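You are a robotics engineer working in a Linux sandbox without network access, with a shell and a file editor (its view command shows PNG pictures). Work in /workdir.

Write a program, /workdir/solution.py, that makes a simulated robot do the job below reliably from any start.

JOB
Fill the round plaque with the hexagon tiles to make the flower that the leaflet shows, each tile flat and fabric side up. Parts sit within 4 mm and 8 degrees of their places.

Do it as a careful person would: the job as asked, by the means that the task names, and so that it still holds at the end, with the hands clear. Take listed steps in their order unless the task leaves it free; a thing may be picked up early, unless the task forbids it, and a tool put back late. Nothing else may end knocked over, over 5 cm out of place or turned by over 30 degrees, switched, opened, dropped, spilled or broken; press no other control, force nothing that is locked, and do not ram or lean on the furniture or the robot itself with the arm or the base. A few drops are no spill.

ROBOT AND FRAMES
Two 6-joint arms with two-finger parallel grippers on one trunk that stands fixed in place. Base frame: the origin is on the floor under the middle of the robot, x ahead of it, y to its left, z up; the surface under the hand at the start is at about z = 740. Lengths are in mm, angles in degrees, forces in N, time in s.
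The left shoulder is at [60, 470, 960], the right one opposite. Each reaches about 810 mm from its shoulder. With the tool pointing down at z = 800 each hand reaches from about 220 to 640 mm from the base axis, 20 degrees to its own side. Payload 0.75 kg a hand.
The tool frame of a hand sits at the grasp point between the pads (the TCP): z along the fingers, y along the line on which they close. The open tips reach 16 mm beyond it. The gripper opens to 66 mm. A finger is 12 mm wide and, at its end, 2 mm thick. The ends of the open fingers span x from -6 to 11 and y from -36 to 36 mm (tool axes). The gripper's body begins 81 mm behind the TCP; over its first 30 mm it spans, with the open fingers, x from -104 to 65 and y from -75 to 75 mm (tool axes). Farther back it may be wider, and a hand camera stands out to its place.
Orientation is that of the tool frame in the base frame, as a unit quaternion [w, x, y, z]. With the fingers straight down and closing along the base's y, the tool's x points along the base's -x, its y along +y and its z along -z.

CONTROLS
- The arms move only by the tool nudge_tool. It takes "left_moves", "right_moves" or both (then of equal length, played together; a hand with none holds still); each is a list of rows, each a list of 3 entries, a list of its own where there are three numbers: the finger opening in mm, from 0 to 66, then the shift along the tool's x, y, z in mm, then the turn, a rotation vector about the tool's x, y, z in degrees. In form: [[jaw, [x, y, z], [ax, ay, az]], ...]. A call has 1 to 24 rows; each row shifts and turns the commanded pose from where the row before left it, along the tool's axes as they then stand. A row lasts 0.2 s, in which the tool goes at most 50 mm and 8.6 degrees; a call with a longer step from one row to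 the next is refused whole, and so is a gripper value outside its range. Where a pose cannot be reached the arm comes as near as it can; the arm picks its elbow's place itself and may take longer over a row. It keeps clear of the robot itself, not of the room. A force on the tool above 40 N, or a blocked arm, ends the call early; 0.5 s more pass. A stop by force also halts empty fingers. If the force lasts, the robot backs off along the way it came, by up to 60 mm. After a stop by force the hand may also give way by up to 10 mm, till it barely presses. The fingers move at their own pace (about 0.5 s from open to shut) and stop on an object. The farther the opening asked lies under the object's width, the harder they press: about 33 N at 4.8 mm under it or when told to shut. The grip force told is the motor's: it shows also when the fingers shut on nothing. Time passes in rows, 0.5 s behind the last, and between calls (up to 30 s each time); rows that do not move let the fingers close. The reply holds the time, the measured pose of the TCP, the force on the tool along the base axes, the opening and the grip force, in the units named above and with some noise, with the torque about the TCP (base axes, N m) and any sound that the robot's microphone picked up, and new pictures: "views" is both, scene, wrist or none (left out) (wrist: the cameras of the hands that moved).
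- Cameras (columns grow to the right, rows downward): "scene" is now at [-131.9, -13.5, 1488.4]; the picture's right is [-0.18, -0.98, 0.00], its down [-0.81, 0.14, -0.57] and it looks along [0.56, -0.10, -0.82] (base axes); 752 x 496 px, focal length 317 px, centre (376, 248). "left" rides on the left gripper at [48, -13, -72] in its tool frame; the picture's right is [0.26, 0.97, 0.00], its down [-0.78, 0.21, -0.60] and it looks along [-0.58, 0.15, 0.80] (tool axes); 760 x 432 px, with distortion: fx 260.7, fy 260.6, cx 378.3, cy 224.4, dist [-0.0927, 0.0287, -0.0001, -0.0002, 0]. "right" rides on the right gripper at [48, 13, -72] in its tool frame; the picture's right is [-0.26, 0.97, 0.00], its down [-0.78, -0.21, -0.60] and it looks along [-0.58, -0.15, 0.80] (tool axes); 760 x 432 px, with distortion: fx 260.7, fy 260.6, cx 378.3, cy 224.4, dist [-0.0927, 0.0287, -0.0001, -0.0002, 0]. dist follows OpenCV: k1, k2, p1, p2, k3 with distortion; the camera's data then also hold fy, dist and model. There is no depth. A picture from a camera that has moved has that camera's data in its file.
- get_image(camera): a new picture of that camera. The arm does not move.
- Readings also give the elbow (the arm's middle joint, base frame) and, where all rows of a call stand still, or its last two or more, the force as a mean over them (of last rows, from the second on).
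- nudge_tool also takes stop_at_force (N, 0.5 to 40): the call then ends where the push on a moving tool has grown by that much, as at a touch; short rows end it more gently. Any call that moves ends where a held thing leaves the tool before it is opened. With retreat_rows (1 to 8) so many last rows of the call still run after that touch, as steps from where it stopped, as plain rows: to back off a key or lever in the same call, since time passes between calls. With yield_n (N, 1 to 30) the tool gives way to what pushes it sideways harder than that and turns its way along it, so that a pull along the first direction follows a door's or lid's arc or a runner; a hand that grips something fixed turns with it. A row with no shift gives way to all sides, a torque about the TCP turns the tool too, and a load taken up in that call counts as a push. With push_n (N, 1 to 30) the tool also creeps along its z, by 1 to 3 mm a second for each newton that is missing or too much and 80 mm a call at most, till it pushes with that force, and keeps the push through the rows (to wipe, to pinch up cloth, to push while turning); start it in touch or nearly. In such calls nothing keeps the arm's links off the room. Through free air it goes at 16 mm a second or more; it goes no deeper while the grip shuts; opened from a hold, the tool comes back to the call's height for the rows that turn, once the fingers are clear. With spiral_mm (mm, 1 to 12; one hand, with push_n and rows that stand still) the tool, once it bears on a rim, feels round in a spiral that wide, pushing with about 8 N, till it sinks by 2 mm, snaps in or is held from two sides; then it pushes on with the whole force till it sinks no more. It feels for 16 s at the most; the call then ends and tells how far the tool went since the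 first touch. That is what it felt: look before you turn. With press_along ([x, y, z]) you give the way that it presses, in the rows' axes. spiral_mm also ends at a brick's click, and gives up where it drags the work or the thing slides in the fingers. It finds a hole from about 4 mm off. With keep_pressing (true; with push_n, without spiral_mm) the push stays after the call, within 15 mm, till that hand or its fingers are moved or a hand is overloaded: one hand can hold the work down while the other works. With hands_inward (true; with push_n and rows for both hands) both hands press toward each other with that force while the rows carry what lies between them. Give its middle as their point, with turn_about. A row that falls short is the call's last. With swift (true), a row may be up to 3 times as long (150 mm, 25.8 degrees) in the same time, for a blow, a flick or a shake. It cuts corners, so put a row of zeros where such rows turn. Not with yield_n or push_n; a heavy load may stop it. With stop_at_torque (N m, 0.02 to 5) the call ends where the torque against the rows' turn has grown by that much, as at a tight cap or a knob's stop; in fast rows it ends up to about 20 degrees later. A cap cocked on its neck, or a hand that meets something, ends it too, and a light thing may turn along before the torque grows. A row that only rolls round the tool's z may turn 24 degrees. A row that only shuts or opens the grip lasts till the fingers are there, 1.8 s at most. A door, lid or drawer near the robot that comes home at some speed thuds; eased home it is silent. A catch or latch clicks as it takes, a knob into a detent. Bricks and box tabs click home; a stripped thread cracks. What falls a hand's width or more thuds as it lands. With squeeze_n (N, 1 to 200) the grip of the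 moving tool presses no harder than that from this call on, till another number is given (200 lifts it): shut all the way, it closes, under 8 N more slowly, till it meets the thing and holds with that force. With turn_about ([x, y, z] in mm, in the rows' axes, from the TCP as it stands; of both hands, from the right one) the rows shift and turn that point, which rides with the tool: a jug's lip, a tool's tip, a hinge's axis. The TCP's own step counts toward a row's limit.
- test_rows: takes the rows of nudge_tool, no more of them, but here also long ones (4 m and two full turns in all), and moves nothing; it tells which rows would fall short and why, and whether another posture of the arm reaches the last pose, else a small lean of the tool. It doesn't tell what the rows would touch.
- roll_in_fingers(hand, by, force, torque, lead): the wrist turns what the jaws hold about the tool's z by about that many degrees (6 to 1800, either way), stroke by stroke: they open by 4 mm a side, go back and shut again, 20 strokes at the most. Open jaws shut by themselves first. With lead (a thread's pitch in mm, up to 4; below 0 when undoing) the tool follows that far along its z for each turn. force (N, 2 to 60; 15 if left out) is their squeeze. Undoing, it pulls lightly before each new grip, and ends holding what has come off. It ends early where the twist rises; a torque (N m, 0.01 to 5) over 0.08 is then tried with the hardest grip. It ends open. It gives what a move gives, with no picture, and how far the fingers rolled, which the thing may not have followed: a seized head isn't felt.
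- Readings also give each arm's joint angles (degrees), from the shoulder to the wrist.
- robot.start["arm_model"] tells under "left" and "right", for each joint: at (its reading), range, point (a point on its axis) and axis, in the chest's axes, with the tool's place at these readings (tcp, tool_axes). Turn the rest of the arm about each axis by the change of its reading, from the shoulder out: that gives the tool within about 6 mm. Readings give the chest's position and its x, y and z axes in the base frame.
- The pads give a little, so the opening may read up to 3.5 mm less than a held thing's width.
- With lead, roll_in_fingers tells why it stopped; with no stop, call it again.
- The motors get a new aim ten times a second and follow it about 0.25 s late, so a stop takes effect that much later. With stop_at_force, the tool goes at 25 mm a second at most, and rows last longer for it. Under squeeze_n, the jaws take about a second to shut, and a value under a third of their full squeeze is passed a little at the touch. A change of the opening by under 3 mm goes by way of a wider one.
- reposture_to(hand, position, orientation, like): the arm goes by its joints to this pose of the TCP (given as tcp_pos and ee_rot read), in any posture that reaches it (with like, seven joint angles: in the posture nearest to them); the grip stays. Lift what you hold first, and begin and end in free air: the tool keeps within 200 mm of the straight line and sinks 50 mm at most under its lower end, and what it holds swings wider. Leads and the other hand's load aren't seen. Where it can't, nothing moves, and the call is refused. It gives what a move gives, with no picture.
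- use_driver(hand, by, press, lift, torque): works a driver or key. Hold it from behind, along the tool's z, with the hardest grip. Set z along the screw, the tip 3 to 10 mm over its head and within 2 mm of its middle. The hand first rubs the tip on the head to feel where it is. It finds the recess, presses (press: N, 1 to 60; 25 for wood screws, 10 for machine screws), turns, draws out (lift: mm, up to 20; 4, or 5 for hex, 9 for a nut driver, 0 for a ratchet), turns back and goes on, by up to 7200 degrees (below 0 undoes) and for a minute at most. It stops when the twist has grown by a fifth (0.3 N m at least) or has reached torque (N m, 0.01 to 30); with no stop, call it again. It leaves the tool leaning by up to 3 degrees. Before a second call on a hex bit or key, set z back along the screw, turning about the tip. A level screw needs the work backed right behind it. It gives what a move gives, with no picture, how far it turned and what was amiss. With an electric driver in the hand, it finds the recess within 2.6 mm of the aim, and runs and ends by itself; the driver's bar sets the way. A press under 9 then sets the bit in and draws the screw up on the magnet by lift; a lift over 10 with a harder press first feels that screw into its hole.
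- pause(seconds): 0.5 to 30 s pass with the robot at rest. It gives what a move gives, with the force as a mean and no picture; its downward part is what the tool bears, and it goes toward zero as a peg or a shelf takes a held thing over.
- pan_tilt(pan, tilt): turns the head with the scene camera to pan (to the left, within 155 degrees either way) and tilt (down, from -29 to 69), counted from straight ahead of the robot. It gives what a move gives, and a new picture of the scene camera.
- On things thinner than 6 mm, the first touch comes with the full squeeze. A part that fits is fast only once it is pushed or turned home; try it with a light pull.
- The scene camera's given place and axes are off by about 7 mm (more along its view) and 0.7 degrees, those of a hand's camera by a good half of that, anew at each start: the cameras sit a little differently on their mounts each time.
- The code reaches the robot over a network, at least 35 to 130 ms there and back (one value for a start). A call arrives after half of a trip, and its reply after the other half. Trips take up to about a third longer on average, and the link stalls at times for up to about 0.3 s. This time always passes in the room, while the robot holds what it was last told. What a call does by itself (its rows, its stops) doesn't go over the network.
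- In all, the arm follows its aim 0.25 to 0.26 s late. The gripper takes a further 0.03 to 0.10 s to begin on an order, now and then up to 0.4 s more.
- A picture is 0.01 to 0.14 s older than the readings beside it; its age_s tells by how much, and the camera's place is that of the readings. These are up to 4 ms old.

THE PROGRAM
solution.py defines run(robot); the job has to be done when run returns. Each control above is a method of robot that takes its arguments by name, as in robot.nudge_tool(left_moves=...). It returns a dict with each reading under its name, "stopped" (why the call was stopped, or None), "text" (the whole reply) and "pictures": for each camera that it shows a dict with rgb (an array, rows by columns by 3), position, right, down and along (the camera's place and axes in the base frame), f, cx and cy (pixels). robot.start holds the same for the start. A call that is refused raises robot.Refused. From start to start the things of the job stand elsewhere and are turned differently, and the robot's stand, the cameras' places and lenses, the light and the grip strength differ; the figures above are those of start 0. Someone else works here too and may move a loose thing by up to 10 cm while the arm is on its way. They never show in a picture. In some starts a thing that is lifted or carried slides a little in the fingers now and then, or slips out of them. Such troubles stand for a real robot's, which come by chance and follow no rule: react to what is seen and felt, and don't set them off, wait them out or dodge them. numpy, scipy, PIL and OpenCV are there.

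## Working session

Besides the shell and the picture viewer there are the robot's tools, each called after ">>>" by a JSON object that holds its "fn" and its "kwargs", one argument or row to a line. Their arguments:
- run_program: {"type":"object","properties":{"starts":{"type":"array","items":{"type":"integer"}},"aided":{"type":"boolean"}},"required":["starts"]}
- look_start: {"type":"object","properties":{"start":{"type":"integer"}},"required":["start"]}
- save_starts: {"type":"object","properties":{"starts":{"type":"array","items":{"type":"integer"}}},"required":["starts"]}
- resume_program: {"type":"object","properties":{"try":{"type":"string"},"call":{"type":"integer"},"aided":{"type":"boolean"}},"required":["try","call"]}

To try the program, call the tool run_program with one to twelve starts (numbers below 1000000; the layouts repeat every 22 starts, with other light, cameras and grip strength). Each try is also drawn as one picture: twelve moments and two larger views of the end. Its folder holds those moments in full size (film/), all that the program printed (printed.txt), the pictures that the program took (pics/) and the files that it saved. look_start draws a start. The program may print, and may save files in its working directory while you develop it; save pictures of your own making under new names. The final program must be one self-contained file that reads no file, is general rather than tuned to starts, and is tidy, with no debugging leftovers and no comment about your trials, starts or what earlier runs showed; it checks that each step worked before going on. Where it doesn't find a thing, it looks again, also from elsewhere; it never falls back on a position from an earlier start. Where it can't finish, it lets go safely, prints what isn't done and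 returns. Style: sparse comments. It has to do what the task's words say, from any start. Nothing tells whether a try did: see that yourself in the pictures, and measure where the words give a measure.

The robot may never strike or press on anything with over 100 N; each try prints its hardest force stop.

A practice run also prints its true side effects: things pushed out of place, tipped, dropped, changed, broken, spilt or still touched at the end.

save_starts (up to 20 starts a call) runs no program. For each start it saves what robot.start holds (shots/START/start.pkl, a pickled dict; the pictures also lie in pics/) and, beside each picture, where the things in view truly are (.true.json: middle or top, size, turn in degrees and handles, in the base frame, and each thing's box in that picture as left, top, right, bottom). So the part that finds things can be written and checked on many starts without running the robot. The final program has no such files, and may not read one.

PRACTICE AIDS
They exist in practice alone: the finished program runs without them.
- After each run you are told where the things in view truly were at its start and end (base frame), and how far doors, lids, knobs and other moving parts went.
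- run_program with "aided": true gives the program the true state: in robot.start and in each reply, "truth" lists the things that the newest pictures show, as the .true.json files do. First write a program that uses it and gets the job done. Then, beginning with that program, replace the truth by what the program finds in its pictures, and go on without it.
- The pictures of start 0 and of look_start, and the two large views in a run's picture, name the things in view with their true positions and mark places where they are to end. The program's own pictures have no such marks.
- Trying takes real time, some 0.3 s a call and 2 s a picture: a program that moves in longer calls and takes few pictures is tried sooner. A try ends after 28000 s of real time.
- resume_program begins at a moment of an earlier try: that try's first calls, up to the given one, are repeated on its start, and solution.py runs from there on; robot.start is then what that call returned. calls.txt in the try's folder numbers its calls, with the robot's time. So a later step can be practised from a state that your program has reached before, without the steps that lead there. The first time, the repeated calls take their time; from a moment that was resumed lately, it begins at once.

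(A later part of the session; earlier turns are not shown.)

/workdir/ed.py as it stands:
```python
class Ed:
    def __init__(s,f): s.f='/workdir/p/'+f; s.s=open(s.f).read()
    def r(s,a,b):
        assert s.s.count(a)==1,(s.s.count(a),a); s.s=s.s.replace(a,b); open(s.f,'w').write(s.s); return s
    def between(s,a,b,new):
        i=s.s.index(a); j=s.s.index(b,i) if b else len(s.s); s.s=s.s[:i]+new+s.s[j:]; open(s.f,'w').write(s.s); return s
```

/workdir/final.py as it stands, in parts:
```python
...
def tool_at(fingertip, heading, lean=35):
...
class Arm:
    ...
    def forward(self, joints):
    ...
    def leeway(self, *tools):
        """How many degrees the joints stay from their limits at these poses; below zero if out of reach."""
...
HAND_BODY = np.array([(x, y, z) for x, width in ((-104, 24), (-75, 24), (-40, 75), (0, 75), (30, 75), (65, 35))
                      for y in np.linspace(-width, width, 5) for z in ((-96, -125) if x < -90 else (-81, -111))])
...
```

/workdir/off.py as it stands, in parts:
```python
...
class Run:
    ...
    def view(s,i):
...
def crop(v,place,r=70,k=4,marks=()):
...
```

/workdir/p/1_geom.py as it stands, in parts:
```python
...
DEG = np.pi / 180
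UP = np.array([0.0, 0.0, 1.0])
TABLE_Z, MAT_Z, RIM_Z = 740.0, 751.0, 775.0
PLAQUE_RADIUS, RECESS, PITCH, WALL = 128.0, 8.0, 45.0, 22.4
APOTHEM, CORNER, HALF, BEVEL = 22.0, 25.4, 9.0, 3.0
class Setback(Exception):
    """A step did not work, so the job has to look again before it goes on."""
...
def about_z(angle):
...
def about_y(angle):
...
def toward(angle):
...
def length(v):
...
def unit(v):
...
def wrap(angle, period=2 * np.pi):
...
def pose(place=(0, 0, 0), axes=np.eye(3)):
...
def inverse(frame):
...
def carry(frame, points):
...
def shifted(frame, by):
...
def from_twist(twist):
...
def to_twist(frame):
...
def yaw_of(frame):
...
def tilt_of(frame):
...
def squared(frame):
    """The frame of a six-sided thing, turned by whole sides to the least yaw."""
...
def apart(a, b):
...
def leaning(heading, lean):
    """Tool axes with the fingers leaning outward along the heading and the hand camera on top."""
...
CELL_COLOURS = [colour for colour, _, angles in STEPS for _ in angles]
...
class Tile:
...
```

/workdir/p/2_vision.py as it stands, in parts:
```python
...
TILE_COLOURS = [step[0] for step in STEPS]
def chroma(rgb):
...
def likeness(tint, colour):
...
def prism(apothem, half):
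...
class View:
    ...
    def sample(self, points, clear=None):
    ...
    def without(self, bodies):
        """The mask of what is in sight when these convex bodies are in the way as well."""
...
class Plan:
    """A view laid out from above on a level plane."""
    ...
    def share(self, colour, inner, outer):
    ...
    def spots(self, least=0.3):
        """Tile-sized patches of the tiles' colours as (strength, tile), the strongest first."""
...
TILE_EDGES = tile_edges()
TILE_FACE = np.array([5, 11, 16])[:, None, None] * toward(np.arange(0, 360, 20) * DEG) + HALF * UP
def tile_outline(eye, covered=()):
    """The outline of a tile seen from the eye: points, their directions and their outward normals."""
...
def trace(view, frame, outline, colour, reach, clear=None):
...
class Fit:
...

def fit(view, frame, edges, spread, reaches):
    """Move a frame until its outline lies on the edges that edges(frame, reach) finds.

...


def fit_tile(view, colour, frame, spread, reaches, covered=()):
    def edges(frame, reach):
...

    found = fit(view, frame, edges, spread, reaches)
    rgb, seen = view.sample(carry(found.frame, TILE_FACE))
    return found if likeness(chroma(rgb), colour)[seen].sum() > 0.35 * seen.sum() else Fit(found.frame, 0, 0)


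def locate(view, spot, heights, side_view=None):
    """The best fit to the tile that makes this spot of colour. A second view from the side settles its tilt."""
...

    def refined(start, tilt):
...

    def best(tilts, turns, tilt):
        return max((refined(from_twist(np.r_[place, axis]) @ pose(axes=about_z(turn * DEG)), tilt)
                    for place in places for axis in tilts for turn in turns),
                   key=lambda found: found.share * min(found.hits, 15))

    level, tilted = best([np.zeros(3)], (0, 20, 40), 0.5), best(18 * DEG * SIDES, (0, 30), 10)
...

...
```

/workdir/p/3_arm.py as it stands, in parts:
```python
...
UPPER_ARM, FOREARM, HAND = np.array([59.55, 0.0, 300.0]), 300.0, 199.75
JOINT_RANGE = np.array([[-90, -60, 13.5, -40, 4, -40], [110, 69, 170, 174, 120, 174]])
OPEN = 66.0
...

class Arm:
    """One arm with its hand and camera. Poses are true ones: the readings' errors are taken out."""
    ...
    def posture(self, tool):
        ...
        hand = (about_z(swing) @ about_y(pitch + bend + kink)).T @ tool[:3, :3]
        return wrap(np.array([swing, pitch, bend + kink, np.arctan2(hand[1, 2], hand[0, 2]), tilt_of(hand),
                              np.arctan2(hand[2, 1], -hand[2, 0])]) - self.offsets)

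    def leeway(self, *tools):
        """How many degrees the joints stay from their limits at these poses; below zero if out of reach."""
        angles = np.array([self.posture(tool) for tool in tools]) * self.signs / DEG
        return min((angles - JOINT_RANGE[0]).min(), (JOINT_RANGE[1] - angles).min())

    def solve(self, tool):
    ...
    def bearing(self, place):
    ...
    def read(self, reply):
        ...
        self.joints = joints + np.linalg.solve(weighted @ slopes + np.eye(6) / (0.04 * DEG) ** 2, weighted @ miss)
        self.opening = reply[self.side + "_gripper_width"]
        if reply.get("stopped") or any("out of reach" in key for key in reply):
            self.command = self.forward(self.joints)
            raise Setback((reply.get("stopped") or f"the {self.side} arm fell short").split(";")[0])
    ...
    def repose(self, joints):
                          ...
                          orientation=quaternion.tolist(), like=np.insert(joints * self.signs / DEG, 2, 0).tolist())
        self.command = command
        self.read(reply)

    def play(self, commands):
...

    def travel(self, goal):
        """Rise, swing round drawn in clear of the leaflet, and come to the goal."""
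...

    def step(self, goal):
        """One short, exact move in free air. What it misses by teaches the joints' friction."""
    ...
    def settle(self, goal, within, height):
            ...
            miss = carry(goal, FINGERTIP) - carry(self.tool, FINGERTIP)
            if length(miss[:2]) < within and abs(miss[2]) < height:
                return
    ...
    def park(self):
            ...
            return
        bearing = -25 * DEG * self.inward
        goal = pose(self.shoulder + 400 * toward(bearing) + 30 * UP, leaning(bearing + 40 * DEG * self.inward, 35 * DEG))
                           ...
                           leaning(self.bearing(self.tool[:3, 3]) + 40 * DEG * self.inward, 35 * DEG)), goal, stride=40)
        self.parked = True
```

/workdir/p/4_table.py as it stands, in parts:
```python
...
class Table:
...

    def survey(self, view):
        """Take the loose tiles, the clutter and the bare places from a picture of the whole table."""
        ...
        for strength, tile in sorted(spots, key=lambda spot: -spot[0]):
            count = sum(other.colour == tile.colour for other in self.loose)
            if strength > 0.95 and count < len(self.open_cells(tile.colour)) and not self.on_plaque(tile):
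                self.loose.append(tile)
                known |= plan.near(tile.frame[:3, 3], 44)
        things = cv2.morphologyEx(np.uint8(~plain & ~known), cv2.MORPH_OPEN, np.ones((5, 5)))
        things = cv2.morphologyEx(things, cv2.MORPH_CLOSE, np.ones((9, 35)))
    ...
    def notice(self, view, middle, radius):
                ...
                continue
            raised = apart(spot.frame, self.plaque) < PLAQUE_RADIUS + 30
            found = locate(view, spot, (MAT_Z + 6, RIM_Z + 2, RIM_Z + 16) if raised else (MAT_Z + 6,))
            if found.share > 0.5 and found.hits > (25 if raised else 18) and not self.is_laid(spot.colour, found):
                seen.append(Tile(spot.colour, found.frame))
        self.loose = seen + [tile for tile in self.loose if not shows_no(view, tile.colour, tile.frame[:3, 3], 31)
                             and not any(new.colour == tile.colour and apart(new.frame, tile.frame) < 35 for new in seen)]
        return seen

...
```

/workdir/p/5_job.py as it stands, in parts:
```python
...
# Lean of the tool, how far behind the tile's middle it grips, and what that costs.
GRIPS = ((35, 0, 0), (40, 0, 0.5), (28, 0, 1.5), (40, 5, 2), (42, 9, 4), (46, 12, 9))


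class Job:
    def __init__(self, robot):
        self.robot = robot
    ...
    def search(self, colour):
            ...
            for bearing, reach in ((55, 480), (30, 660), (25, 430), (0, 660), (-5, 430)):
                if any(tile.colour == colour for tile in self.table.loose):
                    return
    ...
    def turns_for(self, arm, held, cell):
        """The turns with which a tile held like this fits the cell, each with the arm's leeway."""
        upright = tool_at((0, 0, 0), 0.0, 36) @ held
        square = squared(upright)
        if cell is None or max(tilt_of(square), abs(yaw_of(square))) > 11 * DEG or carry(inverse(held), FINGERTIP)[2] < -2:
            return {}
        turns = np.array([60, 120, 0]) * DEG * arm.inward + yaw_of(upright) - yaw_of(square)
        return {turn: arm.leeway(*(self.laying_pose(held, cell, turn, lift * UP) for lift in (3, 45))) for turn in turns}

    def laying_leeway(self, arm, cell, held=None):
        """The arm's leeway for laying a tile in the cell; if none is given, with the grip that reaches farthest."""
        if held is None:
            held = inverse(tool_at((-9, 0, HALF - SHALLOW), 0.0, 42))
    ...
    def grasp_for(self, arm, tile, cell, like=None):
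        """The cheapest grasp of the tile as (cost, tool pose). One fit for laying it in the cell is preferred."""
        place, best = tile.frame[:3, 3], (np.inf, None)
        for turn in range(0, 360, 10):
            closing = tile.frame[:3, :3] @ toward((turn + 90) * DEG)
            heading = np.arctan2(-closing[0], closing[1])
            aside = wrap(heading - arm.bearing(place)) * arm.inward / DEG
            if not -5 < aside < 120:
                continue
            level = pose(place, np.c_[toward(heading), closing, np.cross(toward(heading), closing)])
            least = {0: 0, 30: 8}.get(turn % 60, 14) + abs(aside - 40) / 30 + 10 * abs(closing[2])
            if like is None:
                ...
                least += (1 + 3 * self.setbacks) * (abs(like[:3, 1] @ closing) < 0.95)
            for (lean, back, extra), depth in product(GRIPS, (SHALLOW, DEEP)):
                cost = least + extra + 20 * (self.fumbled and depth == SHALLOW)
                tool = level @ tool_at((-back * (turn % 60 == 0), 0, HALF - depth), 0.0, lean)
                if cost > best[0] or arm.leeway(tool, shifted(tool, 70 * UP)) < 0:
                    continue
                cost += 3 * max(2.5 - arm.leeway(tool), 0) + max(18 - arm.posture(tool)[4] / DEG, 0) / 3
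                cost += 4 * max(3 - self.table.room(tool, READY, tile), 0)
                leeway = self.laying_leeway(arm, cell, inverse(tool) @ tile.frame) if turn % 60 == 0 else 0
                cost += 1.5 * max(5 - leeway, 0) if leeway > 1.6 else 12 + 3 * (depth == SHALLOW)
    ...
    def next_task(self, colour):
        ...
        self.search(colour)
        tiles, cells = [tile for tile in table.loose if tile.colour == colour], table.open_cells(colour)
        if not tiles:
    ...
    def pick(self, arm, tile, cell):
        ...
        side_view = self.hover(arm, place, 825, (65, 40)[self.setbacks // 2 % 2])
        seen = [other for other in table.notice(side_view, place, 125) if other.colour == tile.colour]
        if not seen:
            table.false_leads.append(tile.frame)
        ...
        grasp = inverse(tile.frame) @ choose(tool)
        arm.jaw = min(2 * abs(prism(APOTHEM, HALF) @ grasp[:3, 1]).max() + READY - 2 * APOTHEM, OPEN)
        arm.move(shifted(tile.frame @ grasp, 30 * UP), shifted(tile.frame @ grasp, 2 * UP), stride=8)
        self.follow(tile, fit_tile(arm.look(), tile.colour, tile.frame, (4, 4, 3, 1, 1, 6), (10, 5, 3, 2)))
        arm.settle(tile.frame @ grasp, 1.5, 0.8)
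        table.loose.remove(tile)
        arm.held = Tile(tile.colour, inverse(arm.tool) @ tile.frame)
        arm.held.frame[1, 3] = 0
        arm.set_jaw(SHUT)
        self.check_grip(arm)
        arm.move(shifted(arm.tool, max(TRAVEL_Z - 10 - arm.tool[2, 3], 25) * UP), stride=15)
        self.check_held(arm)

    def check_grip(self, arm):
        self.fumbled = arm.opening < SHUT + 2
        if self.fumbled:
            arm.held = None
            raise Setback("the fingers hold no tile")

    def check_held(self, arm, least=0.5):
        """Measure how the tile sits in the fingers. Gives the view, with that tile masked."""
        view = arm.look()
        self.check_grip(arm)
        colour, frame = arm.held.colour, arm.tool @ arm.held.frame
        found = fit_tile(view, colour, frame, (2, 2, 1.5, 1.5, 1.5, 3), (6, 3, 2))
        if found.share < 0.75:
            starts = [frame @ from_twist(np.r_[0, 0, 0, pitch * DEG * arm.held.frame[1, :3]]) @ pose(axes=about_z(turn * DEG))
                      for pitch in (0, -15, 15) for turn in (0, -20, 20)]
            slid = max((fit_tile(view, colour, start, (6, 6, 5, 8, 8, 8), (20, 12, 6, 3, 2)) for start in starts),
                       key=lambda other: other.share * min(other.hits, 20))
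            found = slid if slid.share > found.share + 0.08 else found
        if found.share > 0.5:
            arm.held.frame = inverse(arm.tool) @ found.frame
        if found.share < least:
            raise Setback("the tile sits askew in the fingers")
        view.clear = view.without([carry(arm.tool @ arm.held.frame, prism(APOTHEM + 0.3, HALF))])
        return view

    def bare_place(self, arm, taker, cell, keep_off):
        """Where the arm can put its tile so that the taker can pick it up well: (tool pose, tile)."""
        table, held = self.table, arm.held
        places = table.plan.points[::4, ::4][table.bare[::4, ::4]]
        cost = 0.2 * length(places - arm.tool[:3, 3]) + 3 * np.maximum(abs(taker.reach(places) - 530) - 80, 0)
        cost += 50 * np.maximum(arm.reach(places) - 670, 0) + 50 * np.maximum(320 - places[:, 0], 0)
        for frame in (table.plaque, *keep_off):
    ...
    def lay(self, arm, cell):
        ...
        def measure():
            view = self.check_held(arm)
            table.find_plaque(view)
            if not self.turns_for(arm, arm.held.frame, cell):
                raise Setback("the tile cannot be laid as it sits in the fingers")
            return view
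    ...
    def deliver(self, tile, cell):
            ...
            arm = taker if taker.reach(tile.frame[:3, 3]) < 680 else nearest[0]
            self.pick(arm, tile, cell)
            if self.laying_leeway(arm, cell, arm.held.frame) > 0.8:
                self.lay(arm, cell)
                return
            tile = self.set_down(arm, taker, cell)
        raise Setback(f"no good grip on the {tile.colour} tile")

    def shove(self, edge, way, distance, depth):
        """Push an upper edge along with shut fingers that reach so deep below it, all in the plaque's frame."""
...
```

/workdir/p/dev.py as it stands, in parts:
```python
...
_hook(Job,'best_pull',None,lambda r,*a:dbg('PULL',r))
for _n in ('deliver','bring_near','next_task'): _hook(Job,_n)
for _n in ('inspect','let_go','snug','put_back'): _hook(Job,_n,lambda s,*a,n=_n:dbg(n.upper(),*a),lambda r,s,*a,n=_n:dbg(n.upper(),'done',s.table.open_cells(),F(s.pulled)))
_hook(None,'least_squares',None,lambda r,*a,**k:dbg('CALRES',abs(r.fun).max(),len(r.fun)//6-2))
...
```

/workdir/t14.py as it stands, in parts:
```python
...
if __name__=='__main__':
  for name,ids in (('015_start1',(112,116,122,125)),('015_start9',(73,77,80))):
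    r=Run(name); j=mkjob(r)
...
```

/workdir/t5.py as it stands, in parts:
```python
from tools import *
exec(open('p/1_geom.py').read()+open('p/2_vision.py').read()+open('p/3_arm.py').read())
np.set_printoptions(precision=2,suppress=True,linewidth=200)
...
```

```bash
cd /workdir && python - <<'E'
from ed import Ed
e=Ed('3_arm.py')
e.r("[[-90, -60, 13.5, -40, 4, -40], [110, 69, 170, 174, 120, 174]]","[[-90, -60, 13.5, -40, 4, -5], [110, 69, 170, 174, 104, 174]]")
e.r('''        return wrap(np.array([swing, pitch, bend + kink, np.arctan2(hand[1, 2], hand[0, 2]), tilt_of(hand),
                              np.arctan2(hand[2, 1], -hand[2, 0])]) - self.offsets)
''','''        joints = np.array([swing, pitch, bend + kink, np.arctan2(hand[1, 2], hand[0, 2]), tilt_of(hand),
                           np.arctan2(hand[2, 1], -hand[2, 0])])
        if np.sin((joints[5] - self.offsets[5]) * self.inward + 5 * DEG) < 0:  # the wrist has to bend outward
            joints += [0, 0, 0, np.pi, -2 * joints[4], np.pi]
        return wrap(joints - self.offsets)
''')
e.r('''        angles = np.array([self.posture(tool) for tool in tools]) * self.signs / DEG
''','''        angles = np.array([self.posture(tool) for tool in tools]) * self.signs / DEG
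        angles[:, 4] *= np.sign(angles[0, 4])
''')
e.r('''        self.opening = reply[self.side + "_gripper_width"]
''','''        self.opening = reply[self.side + "_gripper_width"]
        self.bears = reply[self.side + "_wrist_force"][2] > 14
''')
e.between('''    def travel(self, goal):''','''    def step(self, goal):''','''    def bent_inward(self, tool):
        return pose(tool[:3, 3], leaning(self.bearing(tool[:3, 3]) + 30 * DEG * self.inward, 38 * DEG))

    def rise(self):
        if self.joints[4] < 0:
            self.move(raised(self.tool, TRAVEL_Z))
            self.repose(self.solve(self.bent_inward(raised(self.tool, TRAVEL_Z + 25))))

    def travel(self, goal):
        """Rise, swing round drawn in clear of the leaflet, and come to the goal."""
        def drawn_in(tool):
            return shifted(tool, min(SWING_RADIUS - self.reach(tool[:3, 3]), 0) * toward(self.bearing(tool[:3, 3])))

        if self.posture(goal)[4] < 0:
            self.travel(self.bent_inward(raised(goal, TRAVEL_Z + 15)))
            self.repose(self.solve(raised(goal, TRAVEL_Z + 15)))
            self.move(goal)
            return
        self.rise()
        tool = self.tool
        swing = [drawn_in(raised(tool, TRAVEL_Z)), drawn_in(raised(goal, np.clip(tool[2, 3], TRAVEL_Z, 890)))]
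        self.move(raised(tool, TRAVEL_Z - 10), *(swing if apart(tool, goal) > 100 else ()),
                  raised(goal, TRAVEL_Z - 10), goal)

''')
e.r('''class Arm:''','''def raised(tool, height):
    return shifted(tool, max(height - tool[2, 3], 0) * UP)


class Arm:''')
e.r('''            if length(miss[:2]) < within and abs(miss[2]) < height:''','''            if self.bears or (length(miss[:2]) < within and abs(miss[2]) < height):''')
e.between('''        bearing = -25 * DEG * self.inward''','''        self.parked = True''','''        goal = self.bent_inward(pose(self.shoulder + 400 * toward(-25 * DEG * self.inward) + 30 * UP))
        if self.command is None or self.tool[2, 2] > -0.5:
            self.repose(self.solve(goal))
        else:
            self.rise()
            drawn_in = pose(self.shoulder + 450 * toward(self.bearing(self.tool[:3, 3])) - 20 * UP)
            self.move(raised(self.tool, TRAVEL_Z), self.bent_inward(drawn_in), goal, stride=40)
''')
E
cat > t16.py <<'E'
from t14 import *
r=Run('015_start9'); j=mkjob(r)
v,n=r.view(301)
T=pose((541,-349,760))
rgb,_=v.sample(carry(T,TILE_FACE)); c=chroma(rgb); print('card',rgb.mean((0,1)),np.percentile(np.angle(c,deg=1),[5,50,95]),np.percentile(abs(c),[5,50,95]))
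rgb,_=v.sample(carry(n['plaque']@pose((0,-30,-17)),TILE_FACE)); c=chroma(rgb); print('floor',rgb.mean((0,1)),np.percentile(np.angle(c,deg=1),[5,50,95]),np.percentile(abs(c),[5,50,95]))
p=Plan(v,769.,0.15,(541,-349),(35,35)); im=np.uint8(np.clip(p.rgb,0,255))[::-1,::-1].copy()
save('a',np.hstack([im[:466],crop(v,T[:3,3],58,4)[:464].repeat(1,0)[np.r_[0:464,0,0]]]))
import glob
for d in sorted(glob.glob('runs/01[56]_*')):
    r=Run(d[5:]); hs=[]
    for i in list(r.S)[8::9]:
        v,n=r.view(i)
        if n['plaque'] is None or n['held'] or 18 in n['laid']: continue
        rgb,s=v.sample(carry(n['plaque']@pose((0,0,-17)),TILE_FACE[:1])); c=chroma(rgb)
        if s.all() and 30<np.angle(c.mean(),deg=1)<70: hs.append((np.angle(c.mean(),deg=1),abs(c.mean())*100,rgb.max(-1).mean()))
    print(d[5:],len(hs),*[F(x,0) for x in np.percentile(hs,[0,50,100],axis=0).T])
E
python t16.py
```

```text
card [143.58 116.13  82.91] [-117.58   47.95  121.5 ] [0.01 0.34 0.34]
floor [186.86 165.61 125.21] [ 55.3   57.11 113.3 ] [0.23 0.24 0.27]
015_start1 6 [40 60 61] [19 20 30] [156 209 215]
015_start10 4 [51 58 61] [17 23 26] [212 218 245]
015_start11 2 [64 67 70] [19 20 22] [223 228 233]
015_start12 2 [57 63 68] [21 23 25] [226 238 250]
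015_start7 3 [57 61 63] [17 24 25] [207 227 243]
015_start8 1 [58 58 58] [25 25 25] [224 224 224]
015_start9 5 [58 59 60] [20 21 24] [181 199 205]
016_start13 4 [52 61 67] [16 22 24] [212 228 232]
016_start14 4 [60 61 64] [17 24 25] [173 177 193]
016_start15 1 [69 69 69] [17 17 17] [209 209 209]
016_start16 3 [59 61 61] [16 19 20] [192 197 227]
016_start17 3 [54 58 59] [18 26 27] [166 219 223]
016_start18 7 [47 59 63] [19 21 26] [173 211 217]
016_start19 1 [61 61 61] [20 20 20] [229 229 229]
```

View /workdir/tmp/a.png

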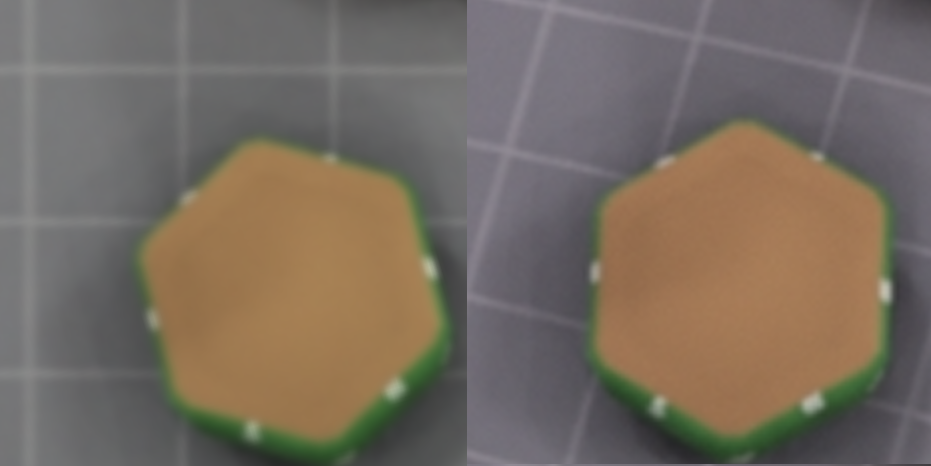

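```bash
cd /workdir && python - <<'E'
from ed import Ed
e=Ed('2_vision.py')
e.r('''"yellow": (60, 108, 0.36), "rim": (12, 46, 0.2)}''','''"yellow": (60, 108, 0.36), "rim": (12, 46, 0.2), "card": (39, 57, 0.27)}''')
e.r('''        for colour in TILE_COLOURS:
            score = self.share(colour, 0, 23)''','''        for colour in TILE_COLOURS + ["card"]:
            score = self.share(colour, 0, 23)''')
e.r('''def plaque_edges():''','''def card_outline(eye):
    """The outline of the card that shows on a tile lying upside down."""
    points, along, face, side = TILE_EDGES[:, TILE_EDGES[2, :, 2] > 0.5]
    out = unit(np.cross(eye - points, along))
    return points + BEVEL * unit(face + side), along, out * np.sign((out * side).sum(1))[:, None]


def plaque_edges():''')
e.r('''        if colour != "rim":''','''        if colour in TILE_COLOURS:''')
e.r('''        return trace(view, frame, tile_outline(carry(inverse(frame), view.eye), covered), colour, reach)
''','''        eye = carry(inverse(frame), view.eye)
        return trace(view, frame, card_outline(eye) if colour == "card" else tile_outline(eye, covered), colour, reach)
''')
e=Ed('4_table.py')
e.r("if found.share < 0.4 or found.hits < 25:","if found.share < 0.4 or found.share * found.hits < 10:")
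E
cat > t17.py <<'E'
from t14 import *
import glob,sys
from multiprocessing import Pool
def f(d):
    r=Run(d[5:]); out=[]
    for i in r.S:
        v,n=r.view(i)
        if n['plaque'] is None: continue
        for st,s in Plan(v,764.,2.0,n['tool'][:2,3],(200,200)).spots(0.25):
            if s.colour!='card': continue
            up=apart(s.frame,n['plaque'])<158
            ft=locate(v,s,(757,777,791) if up else (757,))
            out.append((d[5:],i,st,ft.share,ft.hits,P(ft.frame),n['by'][-2],round(apart(ft.frame,n['plaque']))))
    return out
if __name__=='__main__':
    res=Pool(8).map(f,sorted(glob.glob('runs/'+sys.argv[1])))
    for o in res:
        g=[x for x in o if x[3]>.5 and x[4]>18]
        print(len(o),len(g))
        for x in sorted(g,key=lambda x:-x[3])[:5]: print('  ',*x[:2],F(x[2:5],2),*x[5:])
E
nproc; time OMP_NUM_THREADS=1 python t17.py '01[56]_*'
```

```text
2
17 5
   015_start1 689 [0.60 0.71 29.74] [550.6 74.0 766.3] y-0.0 t6.5 measure 1
   015_start1 693 [0.40 0.65 31.25] [552.7 74.5 770.8] y-0.7 t9.6 lay 3
   015_start1 681 [0.49 0.58 22.18] [552.5 72.4 777.7] y5.7 t25.8 measure 3
   015_start1 54 [0.41 0.58 21.00] [539.5 174.6 748.2] y2.5 t7.5 measure 100
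   015_start1 48 [0.34 0.51 19.20] [557.9 163.7 770.8] y-1.3 t10.1 measure 89
24 5
   015_start10 433 [0.40 0.60 28.98] [519.3 -17.7 766.7] y-0.7 t11.4 measure 5
   015_start10 392 [0.54 0.60 28.74] [524.1 26.1 765.9] y4.1 t11.2 lay 43
   015_start10 437 [0.39 0.58 27.62] [521.8 -15.6 768.0] y0.9 t0.2 lay 2
   015_start10 407 [0.37 0.57 27.57] [524.7 25.2 769.0] y4.1 t13.2 measure 42
   015_start10 429 [0.39 0.51 24.53] [519.7 -21.3 759.1] y0.3 t0.0 measure 6
16 5
   015_start11 507 [0.32 0.83 25.70] [536.1 -72.6 783.1] y-1.3 t20.6 lay 11
   015_start11 389 [0.52 0.72 23.72] [527.3 -20.5 763.2] y0.5 t0.1 measure 46
   015_start11 463 [0.39 0.70 23.75] [530.2 -63.3 782.3] y0.3 t8.3 lay 4
   015_start11 385 [0.53 0.63 21.94] [528.2 -23.6 773.3] y-0.9 t20.5 measure 43
   015_start11 170 [0.35 0.62 19.83] [443.7 -64.0 756.6] y-0.0 t19.2 measure 84
15 4
   015_start12 49 [0.40 0.61 21.19] [516.7 -159.6 749.8] y-1.2 t6.9 measure 98
   015_start12 461 [0.32 0.55 26.48] [523.9 -53.5 782.3] y-0.6 t11.3 lay 8
   015_start12 47 [0.27 0.55 20.75] [525.0 -153.6 765.7] y0.8 t4.6 measure 92
   015_start12 377 [0.62 0.52 20.97] [522.8 -16.8 765.3] y0.9 t18.9 measure 46
17 4
   015_start7 609 [0.31 0.85 28.95] [532.8 -18.5 785.9] y-0.1 t14.6 lay 9
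   015_start7 512 [0.59 0.66 21.90] [529.0 28.7 780.2] y1.3 t19.7 measure 43
   015_start7 584 [0.38 0.61 29.10] [527.3 -3.3 786.3] y1.5 t13.6 lay 10
   015_start7 580 [0.39 0.53 25.20] [527.3 -7.9 777.3] y-2.6 t17.1 measure 6
13 5
   015_start8 477 [0.39 0.72 25.13] [537.6 -52.8 779.5] y1.5 t9.4 lay 6
   015_start8 387 [0.44 0.65 25.87] [535.8 -12.5 769.1] y1.3 t7.8 measure 45
   015_start8 391 [0.52 0.58 28.02] [535.9 -12.6 770.1] y1.1 t0.2 lay 45
   015_start8 176 [0.27 0.51 24.56] [462.8 41.5 749.1] y20.5 t18.8 measure 121
   015_start8 181 [0.28 0.51 24.36] [461.7 44.1 749.5] y-26.4 t17.6 measure 124
2 2
   015_start9 301 [0.84 0.96 46.27] [533.8 -357.0 756.6] y14.7 t0.2 pick 248
   015_start9 314 [0.84 0.96 46.15] [534.0 -356.6 756.9] y14.6 t0.1 pick 249
9 5
   016_start13 196 [0.40 0.75 21.06] [450.9 -61.3 770.5] y0.1 t23.1 measure 81
   016_start13 426 [0.57 0.58 19.76] [535.1 -19.1 777.9] y-0.2 t15.8 measure 44
   016_start13 424 [0.45 0.56 25.38] [532.9 -17.3 768.6] y-1.3 t0.0 measure 45
   016_start13 429 [0.50 0.55 19.19] [532.9 -17.5 767.4] y-1.4 t0.0 measure 46
   016_start13 433 [0.44 0.54 25.88] [534.1 -18.2 772.8] y-0.7 t0.0 lay 45
10 4
   016_start14 525 [0.49 0.73 27.05] [523.8 -60.6 778.2] y-0.6 t8.1 lay 3
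   016_start14 123 [0.36 0.71 21.89] [442.4 -61.7 765.7] y-0.7 t24.4 measure 81
   016_start14 517 [0.50 0.66 18.50] [524.9 -60.8 777.2] y-0.0 t16.4 measure 3
   016_start14 521 [0.51 0.66 19.08] [524.1 -62.5 770.8] y-0.4 t9.5 measure 2
13 2
   016_start15 504 [0.41 0.63 23.94] [537.6 7.1 778.7] y-2.3 t21.1 lay 1
   016_start15 474 [0.29 0.54 18.53] [538.4 51.0 769.2] y-0.3 t0.1 measure 45
16 9
   016_start16 564 [0.33 0.83 24.96] [549.4 -96.2 775.5] y-1.1 t21.2 lay 6
   016_start16 566 [0.45 0.70 33.73] [546.4 -93.6 777.3] y-0.9 t15.4 snug 2
   016_start16 573 [0.49 0.69 33.17] [548.4 -95.4 781.4] y-0.6 t12.5 snug 4
   016_start16 544 [0.44 0.67 32.03] [544.2 -88.2 770.8] y0.2 t6.7 lay 4
   016_start16 540 [0.45 0.57 27.38] [545.1 -94.7 763.0] y-3.5 t13.2 measure 3
15 4
   016_start17 126 [0.27 0.82 22.94] [489.4 74.9 758.1] y-21.5 t29.0 measure 94
   016_start17 492 [0.44 0.61 29.42] [521.0 -6.4 776.3] y-2.1 t14.5 lay 7
   016_start17 488 [0.42 0.55 26.23] [518.0 -16.2 763.0] y3.0 t16.8 measure 5
   016_start17 484 [0.38 0.54 25.97] [517.5 -16.7 763.9] y4.5 t23.2 measure 6
20 4
   016_start18 484 [0.25 0.88 28.10] [537.8 57.4 773.5] y-2.6 t15.0 lay 5
   016_start18 463 [0.33 0.60 29.00] [534.6 66.2 777.0] y-1.2 t8.1 lay 5
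   016_start18 411 [0.58 0.59 20.10] [539.4 104.4 782.7] y3.1 t24.6 measure 43
   016_start18 459 [0.32 0.54 26.11] [535.3 68.6 781.6] y-2.6 t20.2 measure 7
7 0
real	1m8.867s
user	2m14.039s
sys	0m1.742s
```

```bash
cd /workdir && cat > t18.py <<'E'
from t14 import *
r=Run('015_start9'); j=mkjob(r); arm=j.arms[1]; arm.offsets*=0
res=[]
for x in (380,430,480):
  for z in (900,940):
    for phi in range(0,360,10):
        M=pose((x,0,z),np.c_[(1,0,0),(0,0,1),(0,-1,0)])
        ts=[M@tool_at((0,0,b),(phi+d)*DEG) for d in (-30,30,0) for b in (0,60)]
        res.append((arm.leeway(*ts),x,z,phi,F(arm.posture(ts[0])/DEG,0),F(arm.posture(ts[2])/DEG,0),F([t[2,2] for t in ts[:4:2]],2),round(min(carry(t,HAND_BODY)[:,2].min() for t in ts))))
for x in sorted(res)[::-1][:14]: print(*x)
E
python t18.py
```

```text
7.642004478088012 480 940 20 [44 33 104 164 42 109] [41 53 91 157 84 60] [-0.10 0.44] 798
7.4679313301080015 480 940 30 [45 36 104 167 51 99] [39 57 86 153 88 53] [0.00 0.50] 785
7.4679313301080015 480 940 0 [43 29 101 145 27 143] [43 46 99 164 73 74] [-0.29 0.29] 822
7.256467635868859 480 900 350 [42 33 99 134 26 160] [44 49 100 167 70 80] [-0.37 0.20] 794
7.256467635868859 480 900 20 [44 39 103 165 47 107] [41 60 88 158 86 59] [-0.10 0.44] 758
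6.775964647798105 480 940 10 [44 31 103 157 34 123] [42 50 96 161 79 67] [-0.20 0.37] 815
6.627331862961256 480 900 0 [43 34 101 150 31 137] [43 52 96 165 77 73] [-0.29 0.29] 782
6.32919668887736 480 940 40 [44 39 103 167 59 90] [38 60 81 148 90 47] [0.10 0.54] 776
6.226385403355636 480 900 10 [44 36 103 160 39 120] [42 56 93 161 82 66] [-0.20 0.37] 775
5.7172650756495855 480 900 30 [45 42 103 167 55 97] [39 63 83 153 90 52] [0.00 0.50] 745
4.1348176386898245 480 940 50 [44 42 102 166 66 81] [36 63 75 143 93 41] [0.20 0.56] 773
3.5528193812491793 480 940 350 [42 28 98 124 22 170] [44 42 102 166 66 81] [-0.37 0.20] 834
2.596234487681187 480 940 60 [43 46 99 164 73 74] [35 66 68 138 94 36] [0.29 0.57] 774
2.4485443599278653 480 900 40 [44 45 102 168 63 88] [38 67 77 148 92 46] [0.10 0.54] 736
```

```bash
cd /workdir && cat > t18.py <<'E'
from t14 import *
from scipy.optimize import differential_evolution
r=Run('015_start9'); j=mkjob(r); L,R=j.arms; L.offsets*=0; R.offsets*=0
FL=pose(axes=about_y(np.pi))
def ev(q,k,show=False):
    g=R.forward(np.array(q)*DEG); lw=[R.leeway(g)]; low=[carry(g,HAND_BODY)[:,2].min()]
    for lean in (28,42):
      T=g@inverse(tool_at((0,0,-4),0.,lean))@FL
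      for dt in (0,):
        ts=[T@tool_at((0,0,b),(60*k+dt)*DEG) for b in (0,70)]
        lw.append(L.leeway(*ts)); low+=[carry(t,HAND_BODY)[:,2].min() for t in ts]+[carry(t,np.array([0,0,-200.]))[2]-50 for t in ts]
      lw.append(R.leeway(g,shifted(g,-70*T[:3,2])))
    if show: print(k,F(q,0),'T',F(T[:3,3],0),'n',F(T[:3,2],2),'gz',F(g[:3,2],2),'tz',F(ts[0][:3,2],2),F(lw),F(min(low),0),F(L.posture(ts[0])*L.signs/DEG,0))
    return -min(min(lw),22)+max(815-min(low),0)/2+max(T[2,3]-880,0)/20+max(abs(T[0,3]-460)-40,0)/5
if __name__=='__main__':
  for k in (1,2,4,5):
    s=differential_evolution(ev,[(10,70),(0,60),(50,140),(20,160),(10,100),(10,165)],args=(k,),maxiter=40,popsize=12,seed=1,polish=False); ev(s.x,k,True)
E
time python t18.py
```

```text
1 [42 37 110 151 69 151] T [431 -15 938] n [-0.19 0.79 0.58] gz [0.36 0.92 0.14] tz [0.26 -0.97 -0.01] [22.9 26.2 22.9 32.4 22.9] [816] [41 36 103 138 57 27]
2 [50 49 72 153 24 154] T [500 113 921] n [-0.05 0.95 0.31] gz [0.48 0.86 -0.16] tz [0.58 -0.82 -0.05] [19.6 30.2 19.6 23.8 19.6] [830] [30 31 117 150 58 78]
4 [39 46 86 152 73 34] T [499 13 1020] n [0.22 0.94 -0.27] gz [0.32 0.84 0.43] tz [0.36 -0.84 0.41] [21.9 32.5 21.9 21.8 21.9] [863] [37 42 94 152 74 104]
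5 [25 41 90 85 73 131] T [427 -71 892] n [-0.82 0.49 -0.29] gz [-0.26 0.93 -0.25] tz [0.63 -0.74 -0.22] [27.6 23.7 24.3 26.2 23.7] [821] [59 39 97 16 -34 21]
real	0m7.526s
user	0m7.391s
sys	0m0.073s
```

```bash
cd /workdir && cat > t19.py <<'E'
from t18 import *
def ev(q,show=False):
    g=R.forward(np.array(q)*DEG); lw=[]; low=[carry(g,HAND_BODY)[:,2].min()]
    for lean in (28,42):
      T=g@inverse(tool_at((0,0,-4),0.,lean))@FL
      for k in (60,90,110):
        ts=[T@tool_at((0,0,b),k*DEG) for b in (0,80)]
        lw.append(L.leeway(*ts)); low+=[carry(t,HAND_BODY)[:,2].min() for t in ts]+[carry(t,np.array([0,0,-200.]))[2]-50 for t in ts]
      lw.append(R.leeway(g,shifted(g,-60*T[:3,2])))
    if show:
        print(F(q,0),'T',F(T[:3,3],0),'n',F(T[:3,2],2),'gz',F(g[:3,2],2),'tz',F(ts[0][:3,2],2),F(lw),F(min(low),0),F(L.posture(ts[0])*L.signs/DEG,0))
        for a,goal in ((R,g),(L,T@tool_at((0,0,80),60*DEG)),(L,ts[1])):
            p=a.posture(a.bent_inward(pose(a.shoulder+400*toward(-25*DEG*a.inward)+30*UP))); e=a.posture(goal)
            print(*[F(a.forward(p+s*(e-p))[:3,3],0) for s in np.linspace(0,1,7)])
    return -min(min(lw),17)+max(815-min(low),0)/2+max(T[2,3]-880,0)/10+max(abs(T[0,3]-460)-40,0)/5
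s=differential_evolution(ev,[(10,70),(0,60),(50,140),(20,160),(10,100),(10,165)],maxiter=60,popsize=12,seed=1,polish=False); ev(s.x.round(),True)
E
time python t19.py
```

```text
[39 45 99 156 69 156] T [494 -16 931] n [-0.07 0.74 0.67] gz [0.46 0.86 0.21] tz [0.55 -0.77 -0.31] [18.6 28.4 29.7 18.0 26.3 31.3 17.1 18.0] [823] [45 32 95 156 21 60]
[423 -639 990] [489 -528 981] [529 -410 981] [545 -296 982] [542 -192 978] [522 -101 962] [487 -27 930]
[423 639 990] [481 556 989] [522 462 989] [543 360 990] [544 256 991] [524 154 990] [486 59 987]
[423 639 990] [492 550 1003] [538 452 1014] [559 350 1021] [556 248 1020] [530 148 1010] [480 56 990]
real	0m5.279s
user	0m5.126s
sys	0m0.136s
```

```bash
cd /workdir && python - <<'E'
from ed import Ed
e=Ed('2_vision.py')
e.r('''    found = fit(view, frame, edges, spread, reaches)
    rgb, seen = view.sample(carry(found.frame, TILE_FACE))
    return found if likeness(chroma(rgb), colour)[seen].sum() > 0.35 * seen.sum() else Fit(found.frame, 0, 0)
''','''    found = fit(view, frame, edges, spread, reaches)
    return found if face_share(view, colour, found.frame) > 0.35 else Fit(found.frame, 0, 0)
''')
e.r('''def fit_tile(''','''def face_share(view, colour, frame):
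    rgb, seen = view.sample(carry(frame, TILE_FACE))
    return likeness(chroma(rgb), colour)[seen].sum() / max(seen.sum(), 1)


def fit_tile(''')
e.r('''def locate(''','''def refit_tile(view, colour, frame):
    """Fit a tile that should be at this pose but may have slid or swung from it."""
    found = fit_tile(view, colour, frame, (2, 2, 1.5, 1.5, 1.5, 3), (6, 3, 2))
    if found.share > 0.75:
        return found
    sideways = view.frame[:3, 0] @ frame[:3, :3]
    starts = [frame @ from_twist(np.r_[0, 0, 0, pitch * DEG * sideways]) @ pose(axes=about_z(turn * DEG))
              for pitch, turn in product((0, -15, 15), (0, -20, 20))]
    slid = best_fit(fit_tile(view, colour, start, (6, 6, 5, 8, 8, 8), (20, 12, 6, 3, 2)) for start in starts)
    return slid if slid.share > found.share + 0.08 else found


def locate(''')
e.r('''        return max((refined(from_twist(np.r_[place, axis]) @ pose(axes=about_z(turn * DEG)), tilt)
                    for place in places for axis in tilts for turn in turns),
                   key=lambda found: found.share * min(found.hits, 15))
''','''        return best_fit(refined(from_twist(np.r_[place, axis]) @ pose(axes=about_z(turn * DEG)), tilt)
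                        for place, axis, turn in product(places, tilts, turns))
''')
e.r('''def fit(view,''','''def best_fit(fits):
    return max(fits, key=lambda found: found.share * min(found.hits, 18))


def fit(view,''')
e=Ed('4_table.py')
e.r('''            raised = apart(spot.frame, self.plaque) < PLAQUE_RADIUS + 30
            found = locate(view, spot, (MAT_Z + 6, RIM_Z + 2, RIM_Z + 16) if raised else (MAT_Z + 6,))
            if found.share > 0.5 and found.hits > (25 if raised else 18) and not self.is_laid(spot.colour, found):
''','''            high = apart(spot.frame, self.plaque) < PLAQUE_RADIUS + 30
            found = locate(view, spot, (MAT_Z + 6, RIM_Z + 2, RIM_Z + 16) if high else (MAT_Z + 6,))
            if spot.colour == "card" and high and found.share * found.hits < 28:  # wood in the shade looks like card
                continue
            if found.share > 0.5 and found.hits > (25 if high else 18) and not self.is_laid(spot.colour, found):
''')
e.r('''            count = sum(other.colour == tile.colour for other in self.loose)
            if strength > 0.95 and count < len(self.open_cells(tile.colour)) and not self.on_plaque(tile):
''','''            count = sum(other.colour == tile.colour for other in self.loose)
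            wanted = 2 if tile.colour == "card" else len(self.open_cells(tile.colour))
            alone = all(apart(other.frame, tile.frame) > 30 for other in self.loose)
            if strength > 0.95 and count < wanted and alone and not self.on_plaque(tile):
''')
e.r('''        self.loose = seen + [tile for tile in self.loose if not shows_no(view, tile.colour, tile.frame[:3, 3], 31)
                             and not any(new.colour == tile.colour and apart(new.frame, tile.frame) < 35 for new in seen)]
''','''        unseen = [old for old in self.loose
                  if not any(new.colour in (old.colour, "card") and apart(new.frame, old.frame) < 35 for new in seen)]
        self.loose = seen + [old for old in unseen if not shows_no(view, old.colour, old.frame[:3, 3], 31)]
''')
e=Ed('5_job.py')
e.r('''(42, 9, 4), (46, 12, 9))
''','''(42, 9, 4), (46, 12, 9), (16, 0, 3))
OFFERING = np.array([39, 45, 99, 156, 69, 156]) * DEG  # joint angles for holding a tile out to the other hand
''')
e.r('''        place, best = tile.frame[:3, 3], (np.inf, None)
''','''        place, best = tile.frame[:3, 3], (np.inf, None)
        deep = np.clip(place[2] + HALF - MAT_Z + 2 + 4 * self.fumbled, SHALLOW + 1, DEEP)
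''')
e.r("if not -5 < aside < 120:","if not -70 < aside < 120:")
e.r("+ abs(aside - 40) / 30 + 10 * abs(closing[2])","+ abs(aside - 40) / 30 + 3 * (aside < 0) + 10 * abs(closing[2])")
e.r("product(GRIPS, (SHALLOW, DEEP))","product(GRIPS, (SHALLOW, deep))")
e.r('''                if cost > best[0] or arm.leeway(tool, shifted(tool, 70 * UP)) < 0:
                    continue
                cost += 3 * max(2.5 - arm.leeway(tool), 0) + max(18 - arm.posture(tool)[4] / DEG, 0) / 3
                cost += 4 * max(3 - self.table.room(tool, READY, tile), 0)
''','''                path = [shifted(tool, lift * UP) for lift in range(0, 101, 20)]
                if cost > best[0] or arm.leeway(*path) < 0:
                    continue
                bend = min(abs(arm.posture(stop)[4]) for stop in path) / DEG
                room = self.table.room(tool, opening_for(inverse(tile.frame) @ tool), tile)
                cost += 3 * max(2.5 - arm.leeway(tool), 0) + max(18 - bend, 0) ** 2 / 20
                cost += 3 * max(4 - room, 0) + 6 * max(1 - room, 0)
''')
e.r('''class Job:
''','''def opening_for(grasp):
    return min(2 * abs(prism(APOTHEM, HALF) @ grasp[:3, 1]).max() + READY - 2 * APOTHEM, OPEN)


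class Job:
''')
e.r("arm.jaw = min(2 * abs(prism(APOTHEM, HALF) @ grasp[:3, 1]).max() + READY - 2 * APOTHEM, OPEN)\n","arm.jaw = opening_for(grasp)\n")
e.between('''        upright = tool_at((0, 0, 0), 0.0, 36) @ held''','''    def laying_leeway''','''        upright = tool_at((0, 0, 0), 0.0, 36) @ held
        square = squared(upright)
        roll, pitch, yaw = abs(to_twist(square)[3:]) / DEG
        if cell is None or max(roll, pitch - 4, yaw) > 11 or carry(inverse(held), FINGERTIP)[2] < -2.5:
            return {}
        turns = np.array([60, 120]) * DEG * arm.inward + yaw_of(upright) - yaw_of(square)
        return {turn: arm.leeway(*(self.laying_pose(held, cell, turn, lift * UP) for lift in (3, 45)))
                for turn in turns}

''')
e.r('''                if any(tile.colour == colour for tile in self.table.loose):''','''                if self.table.supply(colour):''')
e.r('''[tile for tile in table.loose if tile.colour == colour], table.open_cells(colour)''','''table.supply(colour), table.open_cells(colour)''')
e.r('''if other.colour == tile.colour]
        if not seen''','''if other.colour in (tile.colour, "card")]
        if not seen''')
e.between('''        arm.settle(tile.frame @ grasp, 1.5, 0.8)''','''    def bare_place''','''        arm.settle(tile.frame @ grasp, 1.5, 0.8)
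        if carry(arm.tool, FINGERTIP)[2] > tile.frame[2, 3] + HALF - 4:
            raise Setback(f"the fingers do not get down beside the {tile.colour} tile")
        table.loose.remove(tile)
        self.grip(arm, tile)
        arm.move(raised(shifted(arm.tool, 25 * UP), TRAVEL_Z - 10), stride=15)
        self.check_held(arm)

    def grip(self, arm, tile):
        arm.held = Tile(tile.colour, inverse(arm.tool) @ tile.frame)
        arm.held.frame[1, 3] = 0
        arm.set_jaw(SHUT)
        self.fumbled = arm.opening < SHUT + 2
        self.check_grip(arm)

    def check_grip(self, arm):
        if arm.opening < SHUT + 2:
            arm.held = None
            raise Setback("the fingers hold no tile")

    def check_held(self, arm, least=0.5):
        """Measure how the tile sits in the fingers. Gives the view, with that tile masked."""
        view = arm.look()
        self.check_grip(arm)
        found = refit_tile(view, arm.held.colour, arm.tool @ arm.held.frame)
        if found.share > 0.5:
            arm.held.frame = inverse(arm.tool) @ found.frame
        if found.share < least:
            raise Setback("the tile sits askew in the fingers")
        view.clear = view.without([carry(arm.tool @ arm.held.frame, prism(APOTHEM + 0.3, HALF))])
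        return view

    def turn_over(self, giver):
        """Pass the tile to the other hand, which takes it from the other side. Gives that arm."""
        taker = next(arm for arm in self.arms if arm is not giver)

        def grasp(turn, back):
            return tile.frame @ tool_at((HALF - SHALLOW + back) * UP, turn * DEG)

        giver.park()
        giver.repose(OFFERING * giver.signs - giver.offsets)
        self.check_held(giver, 0)
        tile = Tile(giver.held.colour, giver.tool @ giver.held.frame @ pose(axes=about_y(np.pi)))
        free = [turn for turn in range(0, 360, 60) if abs(grasp(turn, 0)[:3, 1] @ giver.tool[:3, 1]) < 0.92]
        turn = max(free, key=lambda turn: taker.leeway(grasp(turn, 0), grasp(turn, 80)))
        taker.set_jaw(OPEN)
        taker.repose(taker.solve(grasp(turn, 80)))
        for back in (60, 25, 2):
            taker.move(grasp(turn, back), stride=8)
            view = taker.look()
            tile.colour = max(TILE_COLOURS + ["card"], key=lambda colour: face_share(view, colour, tile.frame))
            self.follow(tile, refit_tile(view, tile.colour, tile.frame))
        taker.settle(grasp(turn, 0), 1.0, 1.0)
        self.grip(taker, tile)
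        giver.held = None
        giver.set_jaw(OPEN)
        giver.move(shifted(giver.tool, -60 * tile.frame[:3, 2]), stride=12)
        self.use(taker)
        taker.park()
        self.check_held(taker)
        return taker

''')
e.r('''            self.pick(arm, tile, cell)
            if self.laying_leeway(arm, cell, arm.held.frame) > 0.8:
''','''            self.pick(arm, tile, cell)
            if arm.held.colour == "card":
                arm = self.turn_over(arm)
            if arm.held.colour != CELL_COLOURS[cell]:
                self.set_down(arm, arm)
                return
            if self.laying_leeway(arm, cell, arm.held.frame) > 0.8:
''')
e.r('''            view = self.check_held(arm)
            table.find_plaque(view)
            if not self.turns_for(arm, arm.held.frame, cell):
''','''            view = self.check_held(arm)
            table.find_plaque(view)
            if not self.turns_for(arm, arm.held.frame, cell):
''')
e=Ed('4_table.py')
e.r('''    def survey(self, view):''','''    def supply(self, colour):
        """The loose tiles that are of this colour, or may be because they lie upside down."""
        return [tile for tile in self.loose if tile.colour in (colour, "card")]

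    def survey(self, view):''')
e=Ed('3_arm.py')
e.r('''        self.command = command
        self.read(reply)
''','''        self.command, self.parked = command, False
        self.read(reply)
''')
Ed('dev.py').r("for _n in ('deliver','bring_near','next_task'): _hook(Job,_n)","for _n in ('deliver','bring_near','next_task'): _hook(Job,_n)\n_hook(Job,'turn_over',lambda s,a:dbg('TURN',a.side),lambda r,s,a:dbg('TURNED',r.held.colour))")
E
cat > p/ex7.py <<'E'

def _work(s):
    s.persist(s.calibrate)
    def flip(c):
        t=min((t for t in s.table.loose if t.colour==c),key=lambda t:s.chance.random())
        a=s.nearest(t.frame)[0]; s.pick(a,t,None); b=s.turn_over(a); s.set_down(b,b)
    for c in TILE_COLOURS: s.persist(lambda:flip(c))
    s.table.survey(s.scene())
    def back():
        t=[t for t in s.table.loose if t.colour=='card']
        if t:
            a=s.nearest(t[0].frame)[0]; s.pick(a,t[0],None); b=s.turn_over(a); s.set_down(b,b)
            s.table.survey(s.scene())
    for c in TILE_COLOURS: s.persist(back)
Job.work=_work
E
sh mk.sh p/ex7.py; python -c "import final"; python t15.py | grep start
```

```text
016_start13 left 17.039105570141754 ('[63.6 51.9 73.2 148.0 -24.2 51.9]', '[63.6 44.2 73.1 154.9 -30.9 44.0]', np.float64(5.9452750404371955))
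016_start13 right 5.353710817317353 ('[61.0 35.8 107.7 110.2 -24.3 103.1]', '[61.0 25.9 107.6 128.9 -29.3 82.5]', np.float64(18.705717365029585))
016_start19 left 25.10221103266579 ('[67.5 59.0 58.2 149.1 -33.2 44.1]', '[67.5 51.8 58.2 153.2 -39.7 38.9]', np.float64(8.801267018718562))
016_start19 right 6.235152489115329 ('[62.0 37.6 103.4 127.6 -40.9 116.4]', '[62.0 28.0 103.4 135.4 -46.8 105.6]', np.float64(20.8362591933535))
```

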